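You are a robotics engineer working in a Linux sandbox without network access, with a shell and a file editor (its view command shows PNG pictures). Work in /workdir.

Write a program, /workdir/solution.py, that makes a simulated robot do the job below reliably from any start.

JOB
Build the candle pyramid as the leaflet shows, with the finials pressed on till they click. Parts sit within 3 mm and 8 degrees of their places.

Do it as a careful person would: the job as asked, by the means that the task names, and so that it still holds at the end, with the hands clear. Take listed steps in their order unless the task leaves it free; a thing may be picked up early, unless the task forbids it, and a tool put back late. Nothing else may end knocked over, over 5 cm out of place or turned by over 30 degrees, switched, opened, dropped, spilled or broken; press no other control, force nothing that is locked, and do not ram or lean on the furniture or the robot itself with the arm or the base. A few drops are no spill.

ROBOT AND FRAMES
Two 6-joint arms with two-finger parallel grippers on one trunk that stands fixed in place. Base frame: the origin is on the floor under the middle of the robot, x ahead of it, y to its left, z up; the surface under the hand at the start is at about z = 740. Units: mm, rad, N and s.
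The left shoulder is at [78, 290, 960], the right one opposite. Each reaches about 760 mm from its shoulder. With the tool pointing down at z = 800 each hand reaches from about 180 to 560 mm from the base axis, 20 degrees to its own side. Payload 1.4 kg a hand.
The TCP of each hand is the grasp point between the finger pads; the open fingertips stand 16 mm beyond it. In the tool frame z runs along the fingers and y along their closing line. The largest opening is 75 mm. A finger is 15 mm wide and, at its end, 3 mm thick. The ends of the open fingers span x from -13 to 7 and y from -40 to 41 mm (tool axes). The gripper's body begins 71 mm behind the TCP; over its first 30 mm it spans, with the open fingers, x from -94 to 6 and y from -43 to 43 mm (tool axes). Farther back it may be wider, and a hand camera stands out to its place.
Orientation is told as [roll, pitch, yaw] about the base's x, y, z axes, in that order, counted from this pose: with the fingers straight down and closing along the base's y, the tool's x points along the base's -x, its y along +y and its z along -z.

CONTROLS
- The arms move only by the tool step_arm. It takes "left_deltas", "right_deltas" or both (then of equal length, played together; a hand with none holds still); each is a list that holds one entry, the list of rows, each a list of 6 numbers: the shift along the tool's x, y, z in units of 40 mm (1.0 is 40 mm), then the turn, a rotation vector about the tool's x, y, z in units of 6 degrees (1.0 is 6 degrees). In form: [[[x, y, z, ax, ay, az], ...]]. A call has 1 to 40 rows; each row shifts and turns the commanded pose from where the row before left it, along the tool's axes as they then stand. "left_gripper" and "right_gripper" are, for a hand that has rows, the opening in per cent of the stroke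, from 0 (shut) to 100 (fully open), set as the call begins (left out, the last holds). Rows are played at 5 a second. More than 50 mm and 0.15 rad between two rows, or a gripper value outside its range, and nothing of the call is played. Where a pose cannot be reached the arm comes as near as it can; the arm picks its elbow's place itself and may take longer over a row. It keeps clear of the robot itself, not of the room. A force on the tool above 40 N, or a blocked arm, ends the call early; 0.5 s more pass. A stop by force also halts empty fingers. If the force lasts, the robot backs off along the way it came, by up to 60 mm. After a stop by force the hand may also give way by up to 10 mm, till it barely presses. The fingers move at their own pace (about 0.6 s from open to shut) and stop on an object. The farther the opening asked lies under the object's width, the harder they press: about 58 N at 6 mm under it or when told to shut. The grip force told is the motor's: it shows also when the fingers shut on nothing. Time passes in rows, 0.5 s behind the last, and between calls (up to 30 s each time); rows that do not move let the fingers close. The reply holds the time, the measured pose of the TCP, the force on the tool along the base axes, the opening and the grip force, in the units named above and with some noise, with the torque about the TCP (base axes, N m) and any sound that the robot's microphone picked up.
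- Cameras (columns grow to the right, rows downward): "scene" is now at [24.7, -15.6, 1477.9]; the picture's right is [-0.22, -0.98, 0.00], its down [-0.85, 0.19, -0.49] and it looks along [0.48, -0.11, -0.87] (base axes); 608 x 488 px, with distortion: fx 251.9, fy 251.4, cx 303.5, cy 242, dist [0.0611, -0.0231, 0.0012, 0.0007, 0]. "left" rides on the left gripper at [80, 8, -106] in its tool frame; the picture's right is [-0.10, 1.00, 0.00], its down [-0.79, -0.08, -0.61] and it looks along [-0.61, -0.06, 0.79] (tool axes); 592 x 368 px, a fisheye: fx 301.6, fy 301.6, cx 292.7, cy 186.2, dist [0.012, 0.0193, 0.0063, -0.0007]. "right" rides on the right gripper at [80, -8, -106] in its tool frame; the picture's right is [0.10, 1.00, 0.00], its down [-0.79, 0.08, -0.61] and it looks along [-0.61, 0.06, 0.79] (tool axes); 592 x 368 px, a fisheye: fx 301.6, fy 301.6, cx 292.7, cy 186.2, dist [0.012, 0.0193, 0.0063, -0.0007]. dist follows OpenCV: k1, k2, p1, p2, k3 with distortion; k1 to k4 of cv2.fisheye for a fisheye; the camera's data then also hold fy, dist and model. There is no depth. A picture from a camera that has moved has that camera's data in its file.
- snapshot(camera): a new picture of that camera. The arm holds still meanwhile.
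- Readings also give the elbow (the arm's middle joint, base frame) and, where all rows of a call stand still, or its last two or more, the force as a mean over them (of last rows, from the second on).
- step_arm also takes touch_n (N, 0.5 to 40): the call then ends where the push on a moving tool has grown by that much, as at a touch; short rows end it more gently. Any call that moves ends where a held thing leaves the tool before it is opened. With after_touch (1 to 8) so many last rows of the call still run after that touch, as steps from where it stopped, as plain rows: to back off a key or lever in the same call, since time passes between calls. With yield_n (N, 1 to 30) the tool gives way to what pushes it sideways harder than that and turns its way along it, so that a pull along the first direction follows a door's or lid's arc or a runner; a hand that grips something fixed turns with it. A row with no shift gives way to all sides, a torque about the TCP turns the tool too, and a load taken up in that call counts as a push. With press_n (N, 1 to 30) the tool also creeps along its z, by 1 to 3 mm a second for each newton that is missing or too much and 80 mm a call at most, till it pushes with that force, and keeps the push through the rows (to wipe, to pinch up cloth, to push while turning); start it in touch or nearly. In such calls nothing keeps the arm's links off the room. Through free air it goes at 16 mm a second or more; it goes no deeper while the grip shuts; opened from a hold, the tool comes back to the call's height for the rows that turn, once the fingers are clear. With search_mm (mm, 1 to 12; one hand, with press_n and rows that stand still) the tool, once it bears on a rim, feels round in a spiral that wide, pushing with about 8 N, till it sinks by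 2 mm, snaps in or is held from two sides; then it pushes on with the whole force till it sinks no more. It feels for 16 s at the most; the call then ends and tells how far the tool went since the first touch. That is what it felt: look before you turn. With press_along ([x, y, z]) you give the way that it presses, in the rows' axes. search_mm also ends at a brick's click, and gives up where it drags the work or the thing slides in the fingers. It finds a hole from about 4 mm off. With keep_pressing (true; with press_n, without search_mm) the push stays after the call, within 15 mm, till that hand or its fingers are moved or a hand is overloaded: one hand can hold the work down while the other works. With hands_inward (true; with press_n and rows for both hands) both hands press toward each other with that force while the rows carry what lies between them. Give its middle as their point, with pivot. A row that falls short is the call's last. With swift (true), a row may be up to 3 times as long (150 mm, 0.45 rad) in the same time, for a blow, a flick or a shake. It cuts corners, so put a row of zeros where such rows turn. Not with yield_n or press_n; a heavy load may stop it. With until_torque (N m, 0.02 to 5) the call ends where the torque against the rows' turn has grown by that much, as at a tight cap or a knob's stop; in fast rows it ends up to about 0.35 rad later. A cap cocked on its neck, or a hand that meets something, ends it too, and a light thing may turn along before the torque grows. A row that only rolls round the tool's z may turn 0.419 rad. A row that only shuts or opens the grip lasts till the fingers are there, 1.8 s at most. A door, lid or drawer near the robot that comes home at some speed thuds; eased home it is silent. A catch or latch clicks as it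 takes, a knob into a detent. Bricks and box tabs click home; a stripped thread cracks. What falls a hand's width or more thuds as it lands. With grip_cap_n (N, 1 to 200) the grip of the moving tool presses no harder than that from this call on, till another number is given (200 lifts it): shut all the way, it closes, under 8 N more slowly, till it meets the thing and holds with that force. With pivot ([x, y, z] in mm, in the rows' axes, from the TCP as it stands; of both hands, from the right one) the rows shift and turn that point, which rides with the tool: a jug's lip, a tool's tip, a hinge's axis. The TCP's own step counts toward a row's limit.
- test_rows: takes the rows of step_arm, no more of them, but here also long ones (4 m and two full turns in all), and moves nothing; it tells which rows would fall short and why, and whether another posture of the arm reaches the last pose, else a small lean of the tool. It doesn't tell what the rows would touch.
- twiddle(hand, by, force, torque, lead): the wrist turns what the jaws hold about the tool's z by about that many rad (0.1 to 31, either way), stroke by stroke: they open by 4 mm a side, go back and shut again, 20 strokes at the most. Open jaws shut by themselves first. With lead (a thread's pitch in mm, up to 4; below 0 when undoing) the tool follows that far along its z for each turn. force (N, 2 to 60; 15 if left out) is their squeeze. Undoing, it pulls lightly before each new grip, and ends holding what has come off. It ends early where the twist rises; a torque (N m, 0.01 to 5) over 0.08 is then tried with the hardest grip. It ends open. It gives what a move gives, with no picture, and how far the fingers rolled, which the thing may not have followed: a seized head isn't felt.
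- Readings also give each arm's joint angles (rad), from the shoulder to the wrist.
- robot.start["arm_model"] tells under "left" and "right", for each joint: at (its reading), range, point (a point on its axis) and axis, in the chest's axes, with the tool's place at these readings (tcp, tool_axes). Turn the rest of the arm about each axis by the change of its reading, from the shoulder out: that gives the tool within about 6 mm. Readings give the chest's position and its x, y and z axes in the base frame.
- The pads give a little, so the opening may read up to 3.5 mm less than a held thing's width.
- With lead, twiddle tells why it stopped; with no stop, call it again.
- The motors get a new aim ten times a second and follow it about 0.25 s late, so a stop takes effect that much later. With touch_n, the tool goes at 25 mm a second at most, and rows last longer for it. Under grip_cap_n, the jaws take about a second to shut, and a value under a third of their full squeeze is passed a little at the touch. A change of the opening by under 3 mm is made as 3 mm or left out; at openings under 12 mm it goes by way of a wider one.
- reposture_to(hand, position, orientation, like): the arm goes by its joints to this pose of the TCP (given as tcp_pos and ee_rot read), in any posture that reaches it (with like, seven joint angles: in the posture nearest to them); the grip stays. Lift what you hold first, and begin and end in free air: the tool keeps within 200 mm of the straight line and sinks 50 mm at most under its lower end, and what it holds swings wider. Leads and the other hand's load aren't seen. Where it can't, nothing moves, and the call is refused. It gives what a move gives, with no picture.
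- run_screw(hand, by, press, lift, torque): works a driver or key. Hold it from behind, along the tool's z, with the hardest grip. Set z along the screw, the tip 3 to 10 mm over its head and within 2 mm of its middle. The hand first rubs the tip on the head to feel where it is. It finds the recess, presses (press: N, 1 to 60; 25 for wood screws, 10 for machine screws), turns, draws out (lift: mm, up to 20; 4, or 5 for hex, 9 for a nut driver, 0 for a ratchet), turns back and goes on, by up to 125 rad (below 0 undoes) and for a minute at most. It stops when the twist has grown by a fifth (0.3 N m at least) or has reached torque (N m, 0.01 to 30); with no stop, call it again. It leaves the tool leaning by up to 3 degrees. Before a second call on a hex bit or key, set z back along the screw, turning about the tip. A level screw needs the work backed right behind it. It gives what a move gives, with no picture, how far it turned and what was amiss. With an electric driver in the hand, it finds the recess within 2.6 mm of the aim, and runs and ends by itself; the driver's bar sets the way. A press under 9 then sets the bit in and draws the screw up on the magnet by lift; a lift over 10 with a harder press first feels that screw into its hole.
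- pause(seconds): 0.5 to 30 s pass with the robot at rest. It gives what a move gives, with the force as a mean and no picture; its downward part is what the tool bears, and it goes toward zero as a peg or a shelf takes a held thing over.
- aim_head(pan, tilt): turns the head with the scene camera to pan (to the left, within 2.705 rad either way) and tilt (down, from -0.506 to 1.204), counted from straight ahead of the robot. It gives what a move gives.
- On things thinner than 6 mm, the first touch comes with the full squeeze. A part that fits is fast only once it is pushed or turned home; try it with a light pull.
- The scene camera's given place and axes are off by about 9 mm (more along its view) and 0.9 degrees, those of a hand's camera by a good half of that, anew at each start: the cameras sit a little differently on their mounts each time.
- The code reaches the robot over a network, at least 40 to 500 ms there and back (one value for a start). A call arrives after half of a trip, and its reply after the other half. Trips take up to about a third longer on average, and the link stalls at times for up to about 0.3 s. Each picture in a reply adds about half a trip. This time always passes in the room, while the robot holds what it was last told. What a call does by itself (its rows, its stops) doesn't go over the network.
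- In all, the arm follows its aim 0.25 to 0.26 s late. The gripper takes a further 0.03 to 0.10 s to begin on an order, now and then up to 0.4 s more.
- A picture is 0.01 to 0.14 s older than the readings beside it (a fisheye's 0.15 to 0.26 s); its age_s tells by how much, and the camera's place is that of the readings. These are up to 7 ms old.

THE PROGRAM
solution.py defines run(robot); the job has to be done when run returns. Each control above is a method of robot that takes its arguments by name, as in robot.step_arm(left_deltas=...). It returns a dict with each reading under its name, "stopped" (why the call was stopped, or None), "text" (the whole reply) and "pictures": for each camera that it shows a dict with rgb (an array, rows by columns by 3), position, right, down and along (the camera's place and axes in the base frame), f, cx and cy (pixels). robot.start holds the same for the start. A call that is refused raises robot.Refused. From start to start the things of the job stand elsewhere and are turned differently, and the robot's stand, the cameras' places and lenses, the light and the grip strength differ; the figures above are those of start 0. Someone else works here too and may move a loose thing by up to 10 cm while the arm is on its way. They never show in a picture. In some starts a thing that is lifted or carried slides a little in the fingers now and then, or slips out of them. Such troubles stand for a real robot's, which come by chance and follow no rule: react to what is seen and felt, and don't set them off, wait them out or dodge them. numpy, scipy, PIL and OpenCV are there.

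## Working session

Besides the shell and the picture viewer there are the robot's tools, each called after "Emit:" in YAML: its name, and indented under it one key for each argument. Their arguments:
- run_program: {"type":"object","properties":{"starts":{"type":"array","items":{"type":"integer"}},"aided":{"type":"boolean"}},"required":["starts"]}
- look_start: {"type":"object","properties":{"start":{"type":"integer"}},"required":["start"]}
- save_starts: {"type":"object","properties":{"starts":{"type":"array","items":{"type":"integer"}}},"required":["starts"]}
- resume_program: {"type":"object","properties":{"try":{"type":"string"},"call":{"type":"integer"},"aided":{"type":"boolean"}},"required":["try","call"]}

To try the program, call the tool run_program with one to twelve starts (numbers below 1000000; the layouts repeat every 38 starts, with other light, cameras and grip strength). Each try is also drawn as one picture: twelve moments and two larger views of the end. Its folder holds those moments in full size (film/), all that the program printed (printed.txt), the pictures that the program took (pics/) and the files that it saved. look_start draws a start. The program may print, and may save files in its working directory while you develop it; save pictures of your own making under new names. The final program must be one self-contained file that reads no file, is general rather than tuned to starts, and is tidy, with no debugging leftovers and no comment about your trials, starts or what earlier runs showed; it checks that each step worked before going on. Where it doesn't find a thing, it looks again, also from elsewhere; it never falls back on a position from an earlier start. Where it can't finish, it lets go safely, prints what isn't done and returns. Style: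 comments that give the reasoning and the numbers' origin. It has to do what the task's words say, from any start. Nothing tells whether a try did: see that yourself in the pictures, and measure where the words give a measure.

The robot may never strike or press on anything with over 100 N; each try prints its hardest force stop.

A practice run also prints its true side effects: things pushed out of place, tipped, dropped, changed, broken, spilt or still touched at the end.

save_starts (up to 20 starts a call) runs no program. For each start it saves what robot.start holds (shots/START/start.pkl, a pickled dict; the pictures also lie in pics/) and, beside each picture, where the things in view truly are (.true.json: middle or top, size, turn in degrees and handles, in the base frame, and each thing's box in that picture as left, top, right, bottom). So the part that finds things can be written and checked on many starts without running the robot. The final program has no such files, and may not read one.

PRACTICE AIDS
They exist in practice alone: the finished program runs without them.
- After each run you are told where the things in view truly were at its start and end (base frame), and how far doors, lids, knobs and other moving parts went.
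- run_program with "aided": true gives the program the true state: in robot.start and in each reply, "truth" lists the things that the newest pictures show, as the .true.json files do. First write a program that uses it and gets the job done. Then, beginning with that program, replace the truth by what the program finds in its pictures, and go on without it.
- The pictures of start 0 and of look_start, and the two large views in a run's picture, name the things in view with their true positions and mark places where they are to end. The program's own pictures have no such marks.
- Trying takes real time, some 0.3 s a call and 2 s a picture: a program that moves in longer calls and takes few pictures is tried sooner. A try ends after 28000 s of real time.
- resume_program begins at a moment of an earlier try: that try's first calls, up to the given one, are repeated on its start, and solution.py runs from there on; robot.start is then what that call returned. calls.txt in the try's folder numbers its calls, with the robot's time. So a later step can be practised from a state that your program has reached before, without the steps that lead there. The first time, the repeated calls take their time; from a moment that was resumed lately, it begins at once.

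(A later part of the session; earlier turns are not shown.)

```bash
cd /workdir && cat src/p8*.py src/dev_job.py src/dev_rec.py exp.py mk.sh
```

```text
# ---------------------------------------------------------------- the job

# The leaflet's steps after the base: the part, what carries it, where on that its foot goes, and the mouths.
STEPS = [(TURNTABLE, BASE, [23.2 * UP], [7.8]),
         (TREE, TURNTABLE, TREE_HOLES - 7.4 * UP, [7.2]),
         (PILLAR, BASE, PILLAR_HOLES - 12 * UP, [12]),
         (CANDLE, BASE, CUPS, [10.5]),
         (CROWN, BASE, [130 * UP], [17]),
         (FINIAL, PILLAR, [131 * UP], [8]),
         (SHAFT, CROWN, [-95 * UP], [120, 15]),
         (WHEEL, SHAFT, [148.6 * UP], [13.4])]
TIGHT = CANDLE, FINIAL
REGRASP = 5.0       # the cost of setting a part down and taking it anew
AWKWARD = 7.0       # a grasp that costs more is worth avoiding
HOPELESS = 25.0     # what it counts to have no grasp at all


def seats_on(things, step):
    shape, carrier, feet, mouths = step
    seats = [Seat(shape, thing, frame(foot), mouths) for thing in things if thing.shape is carrier for foot in feet]
    return sorted(seats, key=lambda seat: -seat.place[0])   # far ones first, while the way to them is free


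def pyramid_on(base, steps):
    """The base with the seats of all parts that these steps put on it."""
    things = [base]
    for step in steps:
        things += seats_on(things, step)
    return things


def carried(things, way):
    return [Thing(thing.shape, way @ thing.pose, FIXED) for thing in things]


class Builder(Handler):
    def build(self):
        if not self.things:  #DEV
            self.survey()
            checkpoint(self, "survey")  #DEV
        if not self.one(TURNTABLE).parent:  #DEV
            self.persist(self.set_base)
        for number, step in enumerate(STEPS):
            if not self.open_seats(step): continue  #DEV
            if number:
                self.persist(lambda: self.clear_behind(number))
            while self.open_seats(step):
                self.persist(lambda: self.fill(self.open_seats(step)[0]))
                checkpoint(self, step[0].name)  #DEV
        for arm in self.arms:
            self.park(arm)

    def persist(self, action):
        """Does the action, and after trouble looks around and tries anew."""
        for attempt in range(7):
            known = len(self.things)
            try:
                return action()
            except Trouble as trouble:
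                print(f"Trouble: {trouble}.")
                note("TROUBLE", trouble); trouble_hook(self)  #DEV
                self.back_off()
                if len(self.things) < known or attempt % 2:
                    self.take_stock()
        raise Trouble("too many tries have failed")

    def back_off(self):
        for arm in sorted(self.arms, key=lambda arm: (arm.held is not None, -arm.opening)):
            self.park(arm)

    def take_stock(self):
        raise NotImplementedError

    def open_seats(self, step):
        self.one(step[1])
        return [seat for seat in seats_on(self.things, step)
                if not any(part.parent is seat.parent and seat.has(part, 5) for part in self.all(seat.shape))]

    def loose(self, shape):
        return [part for part in self.all(shape) if part.parent is None]

    def pick_cost(self, part, relief):
        return Holds(self.arms, part, relief).costs.min()

    def set_base(self):
        """Slides and turns the base by one of its cups, if need be, so that all seats and all parts can be got at."""
        base = self.one(BASE)
        shifts = [np.zeros(3)] + [length * level(way * DEG) for length in (20, 40, 80) for way in (90, 135, 180, 225, 270)]

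        def cost(way, limit):
            there, total = Thing(BASE, way @ base.pose, FIXED), 0.0
            for part in sorted(self.loose(FINIAL) + self.loose(TREE), key=lambda part: -part.middle[0]):
                if total < limit and np.linalg.norm(part.middle - there.middle) < 230:
                    total += np.clip(self.pick_cost(part, self.relief([base, part], [there])) - AWKWARD, 0, 2 * HOPELESS)
            return total + self.hardest_seat(there, limit - total)

        for _ in range(5):  # the cup turns a little in the grip, and a part may have to come out in between
            slid = self.slide([base], [Thing(CUP, frame(cup), FIXED, base) for cup in CUPS], shifts, range(-42, 43, 14), cost)
            if not (self.clear_behind(0) or slid):
                return

    def shift_rack(self, part):
        """Makes room for a part by sliding the long rack, by less than what would count as out of place."""
        for rack in self.all(LONG_RACK):
            group = [rack] + [thing for thing in self.all(SHAFT) + self.all(SLEEVE)
                              if LONG_RACK.distance(moved(inverse(rack.pose), thing.place[None]))[0] < 1]
            home = self.homes.setdefault(rack, rack.place)
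            shifts = [home - rack.place + length * level(way * DEG) for length in (25, 40) for way in range(0, 360, 45)]
            self.slide(group, [Thing(BAR, frame([0, y, 0], turn_z(90 * DEG)), FIXED, rack) for y in (-30, 0, 30)], shifts, [0],
                       lambda way, limit: self.pick_cost(part, self.relief([part, *group], carried(group, way))))

    def slide(self, group, handles, shifts, spins, cost):
        """Drags a thing, with what stands in it, by the move that lowers the cost most for the least effort, if one does."""
        thing, width = group[0], GRASPS[handles[0].shape].widths[0]
        others, whole = self.relief(group), self.relief()
        holds = [Holds(self.arms, handle, whole, picking=False) for handle in handles]
        tools = np.array([each.tools for each in holds]).reshape(-1, 4, 4)
        moves = [(1 + np.linalg.norm(shift) / 70 + (spin / 35) ** 2, shift, spin * DEG) for shift in shifts for spin in spins]
        least, best = cost(np.eye(4), np.inf), None
        for effort, shift, spin in sorted(moves, key=lambda move: move[0]):
            shares = np.linspace(0, 1, 5)
            ways = frame(thing.place + shares[:, None] * shift, turn_z(shares * spin)) @ frame(-thing.place)
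            gaps = others.gaps(moved(ways @ thing.pose, thing.shape.skin), below=-1.0)
            if effort + 1.5 > least or gaps.min() < min(gaps[0], 11):
                continue
            total = effort + cost(ways[-1], least - effort)
            if total < least:
                drags = np.stack([each.costs for each in holds], 1).reshape(2, -1)
                for (arm, each), way in itertools.product(zip(self.arms, drags), ways[2::2]):
                    each[each < np.inf] += pose_costs(arm, way @ tools[each < np.inf], others, width + PICK_ROOM)
                if drags.min() < np.inf:
                    which, grasp = np.unravel_index(drags.argmin(), drags.shape)
                    least, best = total, (ways[-1], self.arms[which], tools[grasp])
                    note("  base move", thing.shape.name, shift, spin / DEG, total - effort, drags.min())  #DEV
        if best:
            way, arm, tool = best
            self.grasp(arm, thing, tool, width + PICK_ROOM, width)
            before = thing.pose
            local = inverse(arm.pose) @ before
            arm.glide(way @ arm.pose, 5.0, learn=False)
            pose = arm.pose @ local
            way = frame([*pose[:2, 3], TABLE], turn_z(bearing(pose[:3, 0]))) @ inverse(before)
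            for each in group:
                each.hang(None, way @ each.pose, sigmas(6, 0.2, 0.2, 5) if each is thing else STANDING)
            self.release(arm)
            self.see([arm], thing)
            thing.hang(None, thing.pose, STANDING)
            note("  base now", thing.place, bearing(thing.pose[:3, 0]) / DEG)  #DEV
        return bool(best)

    def foresee(self, base, number, without=(), besides=()):
        """The relief as it will be when the step of that number begins."""
        used = [BASE] + [step[0] for step in STEPS[:number]]
        return self.relief([*without, *(thing for thing in self.things if thing.shape in used)],
                           [*besides, *pyramid_on(base, STEPS[:number])])

    def hardest_seat(self, base, limit):
        """The cost of the seat that is hardest to get at on a base in that place, or any cost over the limit."""
        worst = 0.0
        for number in (3, 5, 1, 2, 6, 7):   # the likeliest to be hard come first
            if worst < min(limit, HOPELESS):
                relief = self.foresee(base, number)
                for seat in seats_on(pyramid_on(base, STEPS[:number]), STEPS[number]):
                    if worst < min(limit, HOPELESS):
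                        worst = max(worst, seat.find_holds(self.arms, relief).costs.min())
        return min(worst, HOPELESS)

    def clear_behind(self, now):
        """Brings parts of later steps out from where the growing pyramid would shut them in; tells whether there were any."""
        base, cleared = self.one(BASE), False
        for number, step in list(enumerate(STEPS))[now + 1:]:
            for part in self.loose(step[0]):
                cost = self.pick_cost(part, self.foresee(base, number + 1, self.all(step[0])))
                if cost > AWKWARD and self.pick_cost(part, self.relief([part])) < cost - REGRASP:
                    seat = seats_on(pyramid_on(base, STEPS[:number]), step)[-1]
                    seat.find_holds(self.arms, self.foresee(base, number))
                    stations = self.stations(seat, self.relief([part], pyramid_on(base, STEPS[:number + 1])))
                    note("CLEAR", part.shape.name, part.middle, cost)  #DEV
                    self.lift(self.fetch(*self.best_pick([part], stations)[1:]))
                    self.deliver(stations)
                    cleared = True
        return cleared

    def fill(self, seat):
        """Brings a part to the seat, by way of places on the bench if no one grasp will do."""
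        for _ in range(5):
            relief, places = self.relief(), [seat]
            stuck = [part for part in self.loose(seat.shape) if seat.has(part, 30)]
            seat.find_holds(self.arms, self.relief(stuck))
            if stuck and seat.shape in TIGHT and np.hypot(*seat.offset(stuck[0])[:2]) < 4 and tilt_of(stuck[0].pose) < 12 * DEG:
                # It has found its way in. Lifting a finial from here could pull its pillar out.
                if self.finish([self.fetch(*self.best_pick(stuck, places)[1:])], seat):
                    return
                continue
            if not any(arm.held for arm in self.arms):
                parts = stuck or self.loose(seat.shape)
                if parts and all(self.pick_cost(part, self.relief([part])) > 2 * AWKWARD for part in parts):
                    self.shift_rack(parts[0])
                    relief = self.relief()
                cost, *pick = self.best_pick(parts, places)
                if cost > seat.holds.costs.min() + REGRASP + 4:
                    places += self.stations(seat, relief)
                    cost, *pick = self.best_pick(parts, places)
                note("FETCH", seat.shape.name, "for", seat.place, "cost", cost)  #DEV
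                self.lift(self.fetch(*pick))
            if len(places) == 1 and self.best_place(places)[0] > seat.holds.costs.min() + 3 * REGRASP:
                places += self.stations(seat, relief)
            if self.deliver(places):
                return
        raise Trouble(f"the {seat.shape.name} does not come to sit")

    def stations(self, seat, relief):
        """Free places on the bench, each with the cost of getting a part from there to the seat."""
        shape = seat.shape
        stations = [Seat(shape, None, frame(spot, turn_z(spin * DEG)) @ rest) for spot in self.free_spots(relief, shape.reach + 10)
                    for rest in shape.rests() for spin in (range(0, 360, 45) if tilt_of(rest) else [0])]
        for station in stations:
            station.find_holds(self.arms, relief)
        for _ in range(3):
            onward = np.min([place.holds.least + place.rest for place in [seat] + stations], 0)
            for station in stations:
                tippy = shape in (TREE, PILLAR, SHAFT) and not tilt_of(station.pose)
                station.rest = REGRASP * (1 + 3 * tippy) + (station.holds.costs + onward).min()
        return stations

    def free_spots(self, relief, radius):
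        """The roomiest spots within easy reach of the left arm, of the right one and of both."""
        heights = relief.layers[0][tuple(np.moveaxis(GRID[..., :2] - relief.CORNER, -1, 0).astype(int))]
        bench = ndimage.binary_fill_holes(ndimage.binary_closing(self.bare, iterations=3))
        room, headroom = (GRID_STEP * ndimage.distance_transform_edt(free) for free in (bench & (heights == 0), heights < 60))
        stretch = [(np.abs(np.linalg.norm((GRID - arm.calibration.root)[..., :2], axis=2) - 390) - 40).clip(0) for arm in self.arms]
        merits, spots = np.where(room > radius, room.clip(None, radius + 35) + 0.3 * headroom.clip(None, 160), -np.inf), []
        for penalty in [np.maximum(*stretch), *stretch] * 2:
            if merits.max() > -np.inf:
                spots.append(GRID.reshape(-1, 3)[np.argmax(merits - 0.5 * penalty)])
                merits[np.linalg.norm(GRID - spots[-1], axis=2) < 80] = -np.inf
        return spots

    def best_pick(self, parts, places):
        """The cheapest way to take one of the parts to one of the places."""
        picks = [(np.inf, None, None, None)]
        onward = np.min([place.holds.least + place.rest for place in places] or [np.inf], 0)
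        for part in parts:
            holds = Holds(self.arms, part, self.relief([part]))
            costs = holds.costs + onward
            picks.append((costs.min(), part, holds, np.unravel_index(costs.argmin(), costs.shape)))
        return min(picks, key=lambda pick: pick[0])

    def fetch(self, part, holds, choice):
        if part is None:
            raise Trouble("no part for this step can be got at")
        arm = self.arms[choice[0]]
        note("  pick", part.middle, "tilt %.0f" % (tilt_of(part.pose) / DEG), arm.name, holds.costs[choice], holds.tools[choice[1:]][:3, 2])  #DEV
        self.grasp(arm, part, holds.tools[choice[1:]], holds.openings[choice[1:]], GRASPS[part.shape].widths[choice[1]])
        self.take(arm, part, GRASPS[part.shape].crossings[choice[1]])
        return arm

    def best_place(self, places):
        """The cheapest of the places for the part as it sits in the hand, with the spin to give it there."""
        arm, relief, choices = self.arms[self.arms[0].held is None], self.relief(), []
        for place in places:
            spins = SPINS[::9] if GRASPS[place.shape].keyed else SPINS
            tools = place.pose @ spins @ inverse(arm.held.local)
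            costs = pose_costs(arm, tools, relief, arm.opening + 2 + RELEASE_ROOM, place.lift, 0) + 25 * tools[:, 2, 1] ** 2 + place.rest
            choices.append((costs.min(), arm, place, spins[costs.argmin()]))
        return min(choices, key=lambda choice: choice[0])

    def deliver(self, places):
        """Puts the held part down in the best of the places; tells whether it now sits in the pyramid."""
        cost, arm, seat, spin = self.best_place(places)
        note("  deliver", "SEAT" if seat.mouths else "station", seat.middle, cost - seat.rest, (seat.pose @ spin @ inverse(arm.held.local))[:3, 2])  #DEV
        if np.isinf(cost):
            raise Trouble(f"there is no place for the {arm.held.shape.name}")
        seat = Seat(seat.shape, seat.parent, seat.local @ spin, seat.mouths)
        return self.finish(self.place(arm, seat), seat)

    def finish(self, arms, seat):
        """Presses the held part home if it is a tight one, lets go of it and looks whether it sits."""
        arm, part = arms[0], arms[0].held
        home = bool(seat.mouths) and (part.shape not in TIGHT or self.press(arm, seat))
        part.hang(None, seat.pose, sigmas(1, 2.5, 1.5, 1) if seat.mouths else STANDING)
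        self.release(arm)
        if seat.mouths:
            self.see(arms, part, self.landmarks(seat))
            note("RESULT", part.middle - seat.middle, tilt_of(part.pose) / DEG)  #DEV
            if home and seat.has(part, 5 if arm.clicked else 2.5):
                part.hang(seat.parent, frame(seat.place, turn_z(bearing(part.pose[:3, 0]))), SEATED)
        self.park(self.other(arm))
        return part.parent is not None


import io, os
LOG=open('log.txt','w'); CLOCK=[None]; SEEN=[0]
def note(*a): print('%4d'%(CLOCK[0].n if CLOCK[0] else 0),*['%.2f'%x if isinstance(x,(float,np.floating)) else x for x in a],file=LOG,flush=True)
def sounds(t): return [l[:90] for l in dict.fromkeys(t.split("\n")) if any(w in l.lower() for w in('sound','click','thud','slid','slip','heard'))]
def seen(b,views,fits,subjects):
    SEEN[0]+=1; ims=[]
    for v in views:
        F=[f for (w,t),f in fits.items() if w is v]; c=v.project(subjects[-1].place*.6+subjects[-1].middle*.4); R=110 if subjects[-1].shape.radius<30 else 170
        im=cv2.resize((np.clip((v.rgb/255.)**.75*1.15,0,1)*255).astype(np.uint8),None,fx=3,fy=3,interpolation=cv2.INTER_CUBIC)
        for f in F:
            W=getattr(f,'weights',None)
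            if W is None or len(W)!=len(f.pixels): W=np.zeros(len(f.pixels))
            for p,w in zip(f.pixels,W): cv2.circle(im,tuple(int(x) for x in((p+.5)*3-.5)*16),22,(0,255,255) if w>.4 else (255,0,255),-1,cv2.LINE_AA,4)
        c=np.clip(c,R,v.size-R).astype(int); im=im[3*(c[1]-R):3*(c[1]+R),3*(c[0]-R):3*(c[0]+R)][::-1,::-1,::-1]
        ims.append(cv2.resize(im,(600,600),interpolation=cv2.INTER_AREA))
    cv2.imwrite('look%03d.jpg'%SEEN[0],np.hstack(ims))
    note('  look',SEEN[0],' | '.join(' '.join('%s%d'%(t.shape.name[:2],f.quality*100) for (w,t),f in fits.items() if w is v) for v in views),
         'arm',twist_of(inverse(views[0].parent.pose_at(views[0].parent.angles))@views[0].parent.local)[:3].round(1))
class Pick(pickle.Pickler):
    def persistent_id(s,o):
        if isinstance(o,Recorder): return ('robot',)
        if isinstance(o,Shape): return ('shape',ALL_SHAPES.index(o))
        if isinstance(o,type) and globals().get(o.__name__) is o and o.__module__==Shape.__module__: return ('class',o.__name__)
class Unpick(pickle.Unpickler):
    def persistent_load(s,p): return CLOCK[0] if p[0]=='robot' else ALL_SHAPES[p[1]] if p[0]=='shape' else globals()[p[1]]
ALL_SHAPES=[BASE,TURNTABLE,CROWN,WHEEL,PILLAR,CANDLE,TREE,FINIAL,SHAFT,WIDE_RACK,LONG_RACK,LEAFLET,SLEEVE,*FINGERS,PALM,WRIST,CUP,BAR]
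def checkpoint(b,label=''):
    v,b.views=b.views,[]
    with open('state%d.pkl'%CLOCK[0].n,'wb') as f: Pick(f).dump(b)
    b.views=v; note('CHECKPOINT',label,'t=%.0f'%CLOCK[0].time,'cpu=%.0f'%time.process_time())
def begin(robot,cls):
    CLOCK[0]=r=Recorder(robot)
    if robot.start['time_s']>1:
        f=open('/workdir/tmp/resume.txt').read().strip(); r.n=int(f.split('state')[-1][:-4]); b=Unpick(open(f,'rb')).load(); b.__class__=cls
        for a in b.arms: a.clicked=False
        return b
    return cls(r)
import pickle, time, sys, traceback
np.set_printoptions(precision=2, suppress=True, linewidth=200)
class Recorder:
    def __init__(s, robot):
        s.robot, s.start, s.Refused, s.f, s.n, s.time = robot, robot.start, robot.Refused, open('rec.pkl', 'wb'), 0, 0
        s.truth = robot.start.get('truth'); s.keep('start', {}, robot.start)
    def keep(s, name, k, r):
        for p in r.get('pictures', {}).values(): p['number'] = s.n
        s.time = r.get('time_s', s.time); s.truth = r.get('truth') or s.truth
        r = dict(r); r['pictures'] = {c: {a: b for a, b in p.items() if a != 'rgb'} for c, p in r.get('pictures', {}).items()}
        pickle.dump((name, k, r), s.f); s.f.flush()
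    def __getattr__(s, name):
        if name.startswith('__'): raise AttributeError(name)
        def call(**k):
            r = getattr(s.robot, name)(**k); s.n += 1; s.keep(name, k, r); return r
        return call
def trouble_hook(b):
    if os.path.exists('/workdir/tmp/stop_on_trouble'): traceback.print_exc(file=LOG); raise RuntimeError('stop')
def run(robot):
    b=begin(robot,Builder)
    try: b.build(); note('DONE')
    except Exception: traceback.print_exc(file=LOG,chain=False); LOG.flush()
cat src/p[1-8]*.py src/dev_rec.py src/dev_job.py exp.py > solution.py; python -c "import ast;ast.parse(open('solution.py').read())"
```

```bash
cd /workdir && cat ed.py lg.sh mall.sh; cat mock2.py mock_more.py | head -150; ls runs | tail -5; ls tmp | tr '\n' ' '
```

```text
def sub(p,*pairs):
    p='/workdir/src/'+[f for f in __import__('os').listdir('/workdir/src') if f.startswith(p)][0] if '/' not in p else p
    s=open(p).read()
    for a,b in pairs:
        assert a in s,a
        s=s.replace(a,b)
    open(p,'w').write(s)
def swap(p,start,end,new):
    p='/workdir/src/'+[f for f in __import__('os').listdir('/workdir/src') if f.startswith(p)][0]
    s=open(p).read(); a=s.index(start); b=s.index(end,a) if end else len(s)
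    open(p,'w').write(s[:a]+new+s[b:])
# lg.sh RUN [level] [from] [to]
f=$(ls -d /workdir/runs/$1* | head -1)/log.txt; L=${2:-1}
awk -v lo=${3:-0} -v hi=${4:-99999} -v L=$L '/^ *[0-9]+ /{n=$1; s=substr($0,6); match(s,/^ */); if(n>=lo&&n<=hi&&(RLENGTH<L|| (L>=2&&RLENGTH<=L))&&!(L<4&&$2=="settle")&&!(L<3&&$2=="look")) {gsub(/  +/," "); print substr($0,1,150)}; next} /^[A-Za-z<]/&&!/^Traceback/{print substr($0,1,150)}' $f
# mall.sh N...
cd /workdir; printf '%s\n' "$@" | xargs -P2 -I{} sh -c 'python mock2.py {} >/dev/null 2>&1'
for n in "$@"; do echo -n "== $n: "; grep "base move" tmp/m$n/log.txt | tail -1 | awk '{$1="";print}' | tr -d '\n'; grep -E "^ *[0-9]+ .*(FETCH|TROUBLE|DONE|CLEAR|station)|^[A-Za-z]*Error" tmp/m$n/log.txt | sed -E 's/^ *[0-9]+ +//; s/FETCH (..)[a-z ]*for \[[^]]*\] cost ([0-9inf]*).*/\1\2/; s/deliver station.*/S/; s/ +/ /g' | tr '\n' ' '; grep CHECKP tmp/m$n/log.txt | tail -1 | grep -o "cpu=.*"; done
"""Runs solution.py's job on a saved survey with a friction-band arm and no vision. usage: mock2.py N"""
import os; os.environ['OMP_NUM_THREADS']='1'; os.environ['OPENBLAS_NUM_THREADS']='1'
import sys,pickle
N=sys.argv[1]; os.makedirs(f'/workdir/tmp/m{N}',exist_ok=True); os.chdir(f'/workdir/tmp/m{N}')
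exec(compile(open('/workdir/solution.py').read(),'/workdir/solution.py','exec'))
rng=np.random.default_rng(0); B=[None]
class Mock:
    class Refused(Exception): pass
    def __init__(s):
        s.start=pickle.load(open(f'/workdir/shots/{int(N)%38}/start.pkl','rb')); s.t=0
        s.q={h:Arm(s,h).motors for h in('left','right')}; s.P={h:tool_pose(q) for h,q in s.q.items()}; s.o={h:75. for h in s.q}; s.w=18
    def rep(s):
        r=dict(text='',heard='snap',stopped=None,time_s=s.t,pictures={})
        for h,f in(('left',-1),('right',1)):
            q=s.q[h]; P=tool_pose(q); r[h+'_tcp_pos']=P[:3,3]+[60,-300*f,960]; r[h+'_ee_rot']=Rotation.from_matrix(P[:3,:3]@attitude(0,0)).as_euler('xyz')
            r[h+'_joint angles']=[f*q[0],q[1],0,q[2],q[3],f*q[4]+np.pi/2,f*q[5]]; r[h+'_opening']=s.o[h]; r[h+'_wrist_force']=[0,0,0]
        return r
    def step_arm(s,**k):
        s.t+=.7; F=np.array([0.0135, 0.024, 0.018, 0.024, 0.022, 0.017])
        for h in s.q:
            e=rng.normal(size=3)*.3
            if h+'_gripper' in k: s.o[h]=k[h+'_gripper']*.75 or s.w-1.5
            for row in k.get(h+'_deltas',[[]])[0]:
                row=np.array(row); assert np.linalg.norm(row[:3])<1.25 and np.linalg.norm(row[3:])<1.43
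                s.P[h]=s.P[h]@twist(row*np.repeat([40,6*DEG],3)); a=tool_angles(shifted(s.P[h],e)); s.q[h]=np.clip(s.q[h],a-F,a+F); s.t+=.2
        return s.rep()
    def pause(s,**k): return s.rep()
    aim_head=pause
def survey(b):
    d=pickle.load(open(f'/workdir/tmp/survey_{N}.pkl','rb')); b.clutter=d['clutter']; b.bare=d['bare']; b.errors=[0]; S={s.name:s for s in ALL_SHAPES}
    b.things=[Thing(S[k],p,STANDING) for k,p in d['things']]
    for a,(c,m) in zip(b.arms,d['cal']): a.calibration=Calibration(a.side,c if len(c)==22 else np.r_[c[:10],0,0,0,c[16:]]); a.mount=m; a.drop_trim(); a.sweep(a.parked)
Bench.survey=survey; Handler.look=lambda s,arms,sub,*a,**k:np.full((len(sub),len(arms)),.8); M=Mock(); _pick=Handler.grasp; Handler.identify=lambda *a:None
def pick(s,arm,part,tool,opening,width): M.w=width; _pick(s,arm,part,tool,opening,width)
Handler.grasp=pick; checkpoint=lambda b,l='':note('CHECKPOINT',l,'t=%.0f cpu=%.0f'%(M.t,time.process_time())); _place=Handler.place; _rel=Handler.release; LAST=[None]
def place(s,arm,seat,spin): LAST[0]=seat.pose@spin; return _place(s,arm,seat,spin)
def release(s,arm):
    p=arm.held; _rel(s,arm)
    if p: p.local=LAST[0]

if os.path.exists('/workdir/mock_more.py'): exec(open('/workdir/mock_more.py').read())
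run(M)
def trouble_hook(b):
    r=b.relief(); h=r.layers[0][100:900,200:1200]; im=cv2.applyColorMap(np.uint8(np.clip(np.sqrt(h.clip(0))*17,0,255)),cv2.COLORMAP_TURBO)[::-1,::-1].copy()
    for t in b.things:
        if t.parent is None and t.shape in GRASPS:
            c=Holds(b.arms,t,b.relief([t])).costs.min()
            if c>20:
                c0=Holds(b.arms,t,Relief([],b.clutter*0)).costs.min()
                note('HARD',t.shape.name,t.middle.round(),t.pose[:3,2].round(1),c,c0); cv2.circle(im,(int(500-t.middle[1]),int(900-t.middle[0])),30,(255,255,255),2)
    cv2.putText(im,N,(10,60),0,2,(255,255,255),3); cv2.imwrite('map.png',im); traceback.print_exc(file=LOG); raise RuntimeError('stop')
028_start0
029_start0
030_start0
031_start0
032_start0
5.png b.png cal_start10.pkl cal_start21.pkl cal_start8.pkl e1.py e2.py e3.py e4.py e5.py e6.py e7.py exp_probe2.py leads.npy log.pkl m0 m0.png m1 m1.png m11 m13 m16 m18 m2 m22 m25 m28 m3 m31 m35 m5 m7 o.txt o1.txt o2.txt obs.pkl rec.pkl resume.txt stop_on_trouble survey_0.pkl survey_1.pkl survey_11.pkl survey_13.pkl survey_16.pkl survey_18.pkl survey_2.pkl survey_22.pkl survey_25.pkl survey_28.pkl survey_3.pkl survey_31.pkl survey_35.pkl survey_5.pkl survey_7.pkl 
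```

```bash
cd /workdir && for r in runs/02[5-9]* runs/03*; do f=$(find $r -name log.txt); [ -n "$f" ] && cat $f; done | grep ' look ' | tr ' ' '\n' | grep -E '^(ba|cr|va|tu|lo|wi)[0-9]+$' | python3 -c "
import sys,collections,numpy as np
d=collections.defaultdict(list)
for l in sys.stdin: d[l[:2]].append(int(l[2:]))
for k,v in d.items(): print(k,len(v),np.percentile(v,[0,1,3,10,50]))
"
```

```text
va 54 [56.   58.12 60.   64.6  73.  ]
ba 372 [ 0.   51.71 54.   57.   64.  ]
cr 337 [18.   28.68 47.   53.   65.  ]
lo 128 [55.   55.27 56.   60.   79.  ]
tu 392 [21.   43.82 57.11 68.   79.  ]
wi 21 [74.  76.2 80.6 87.  94. ]
```

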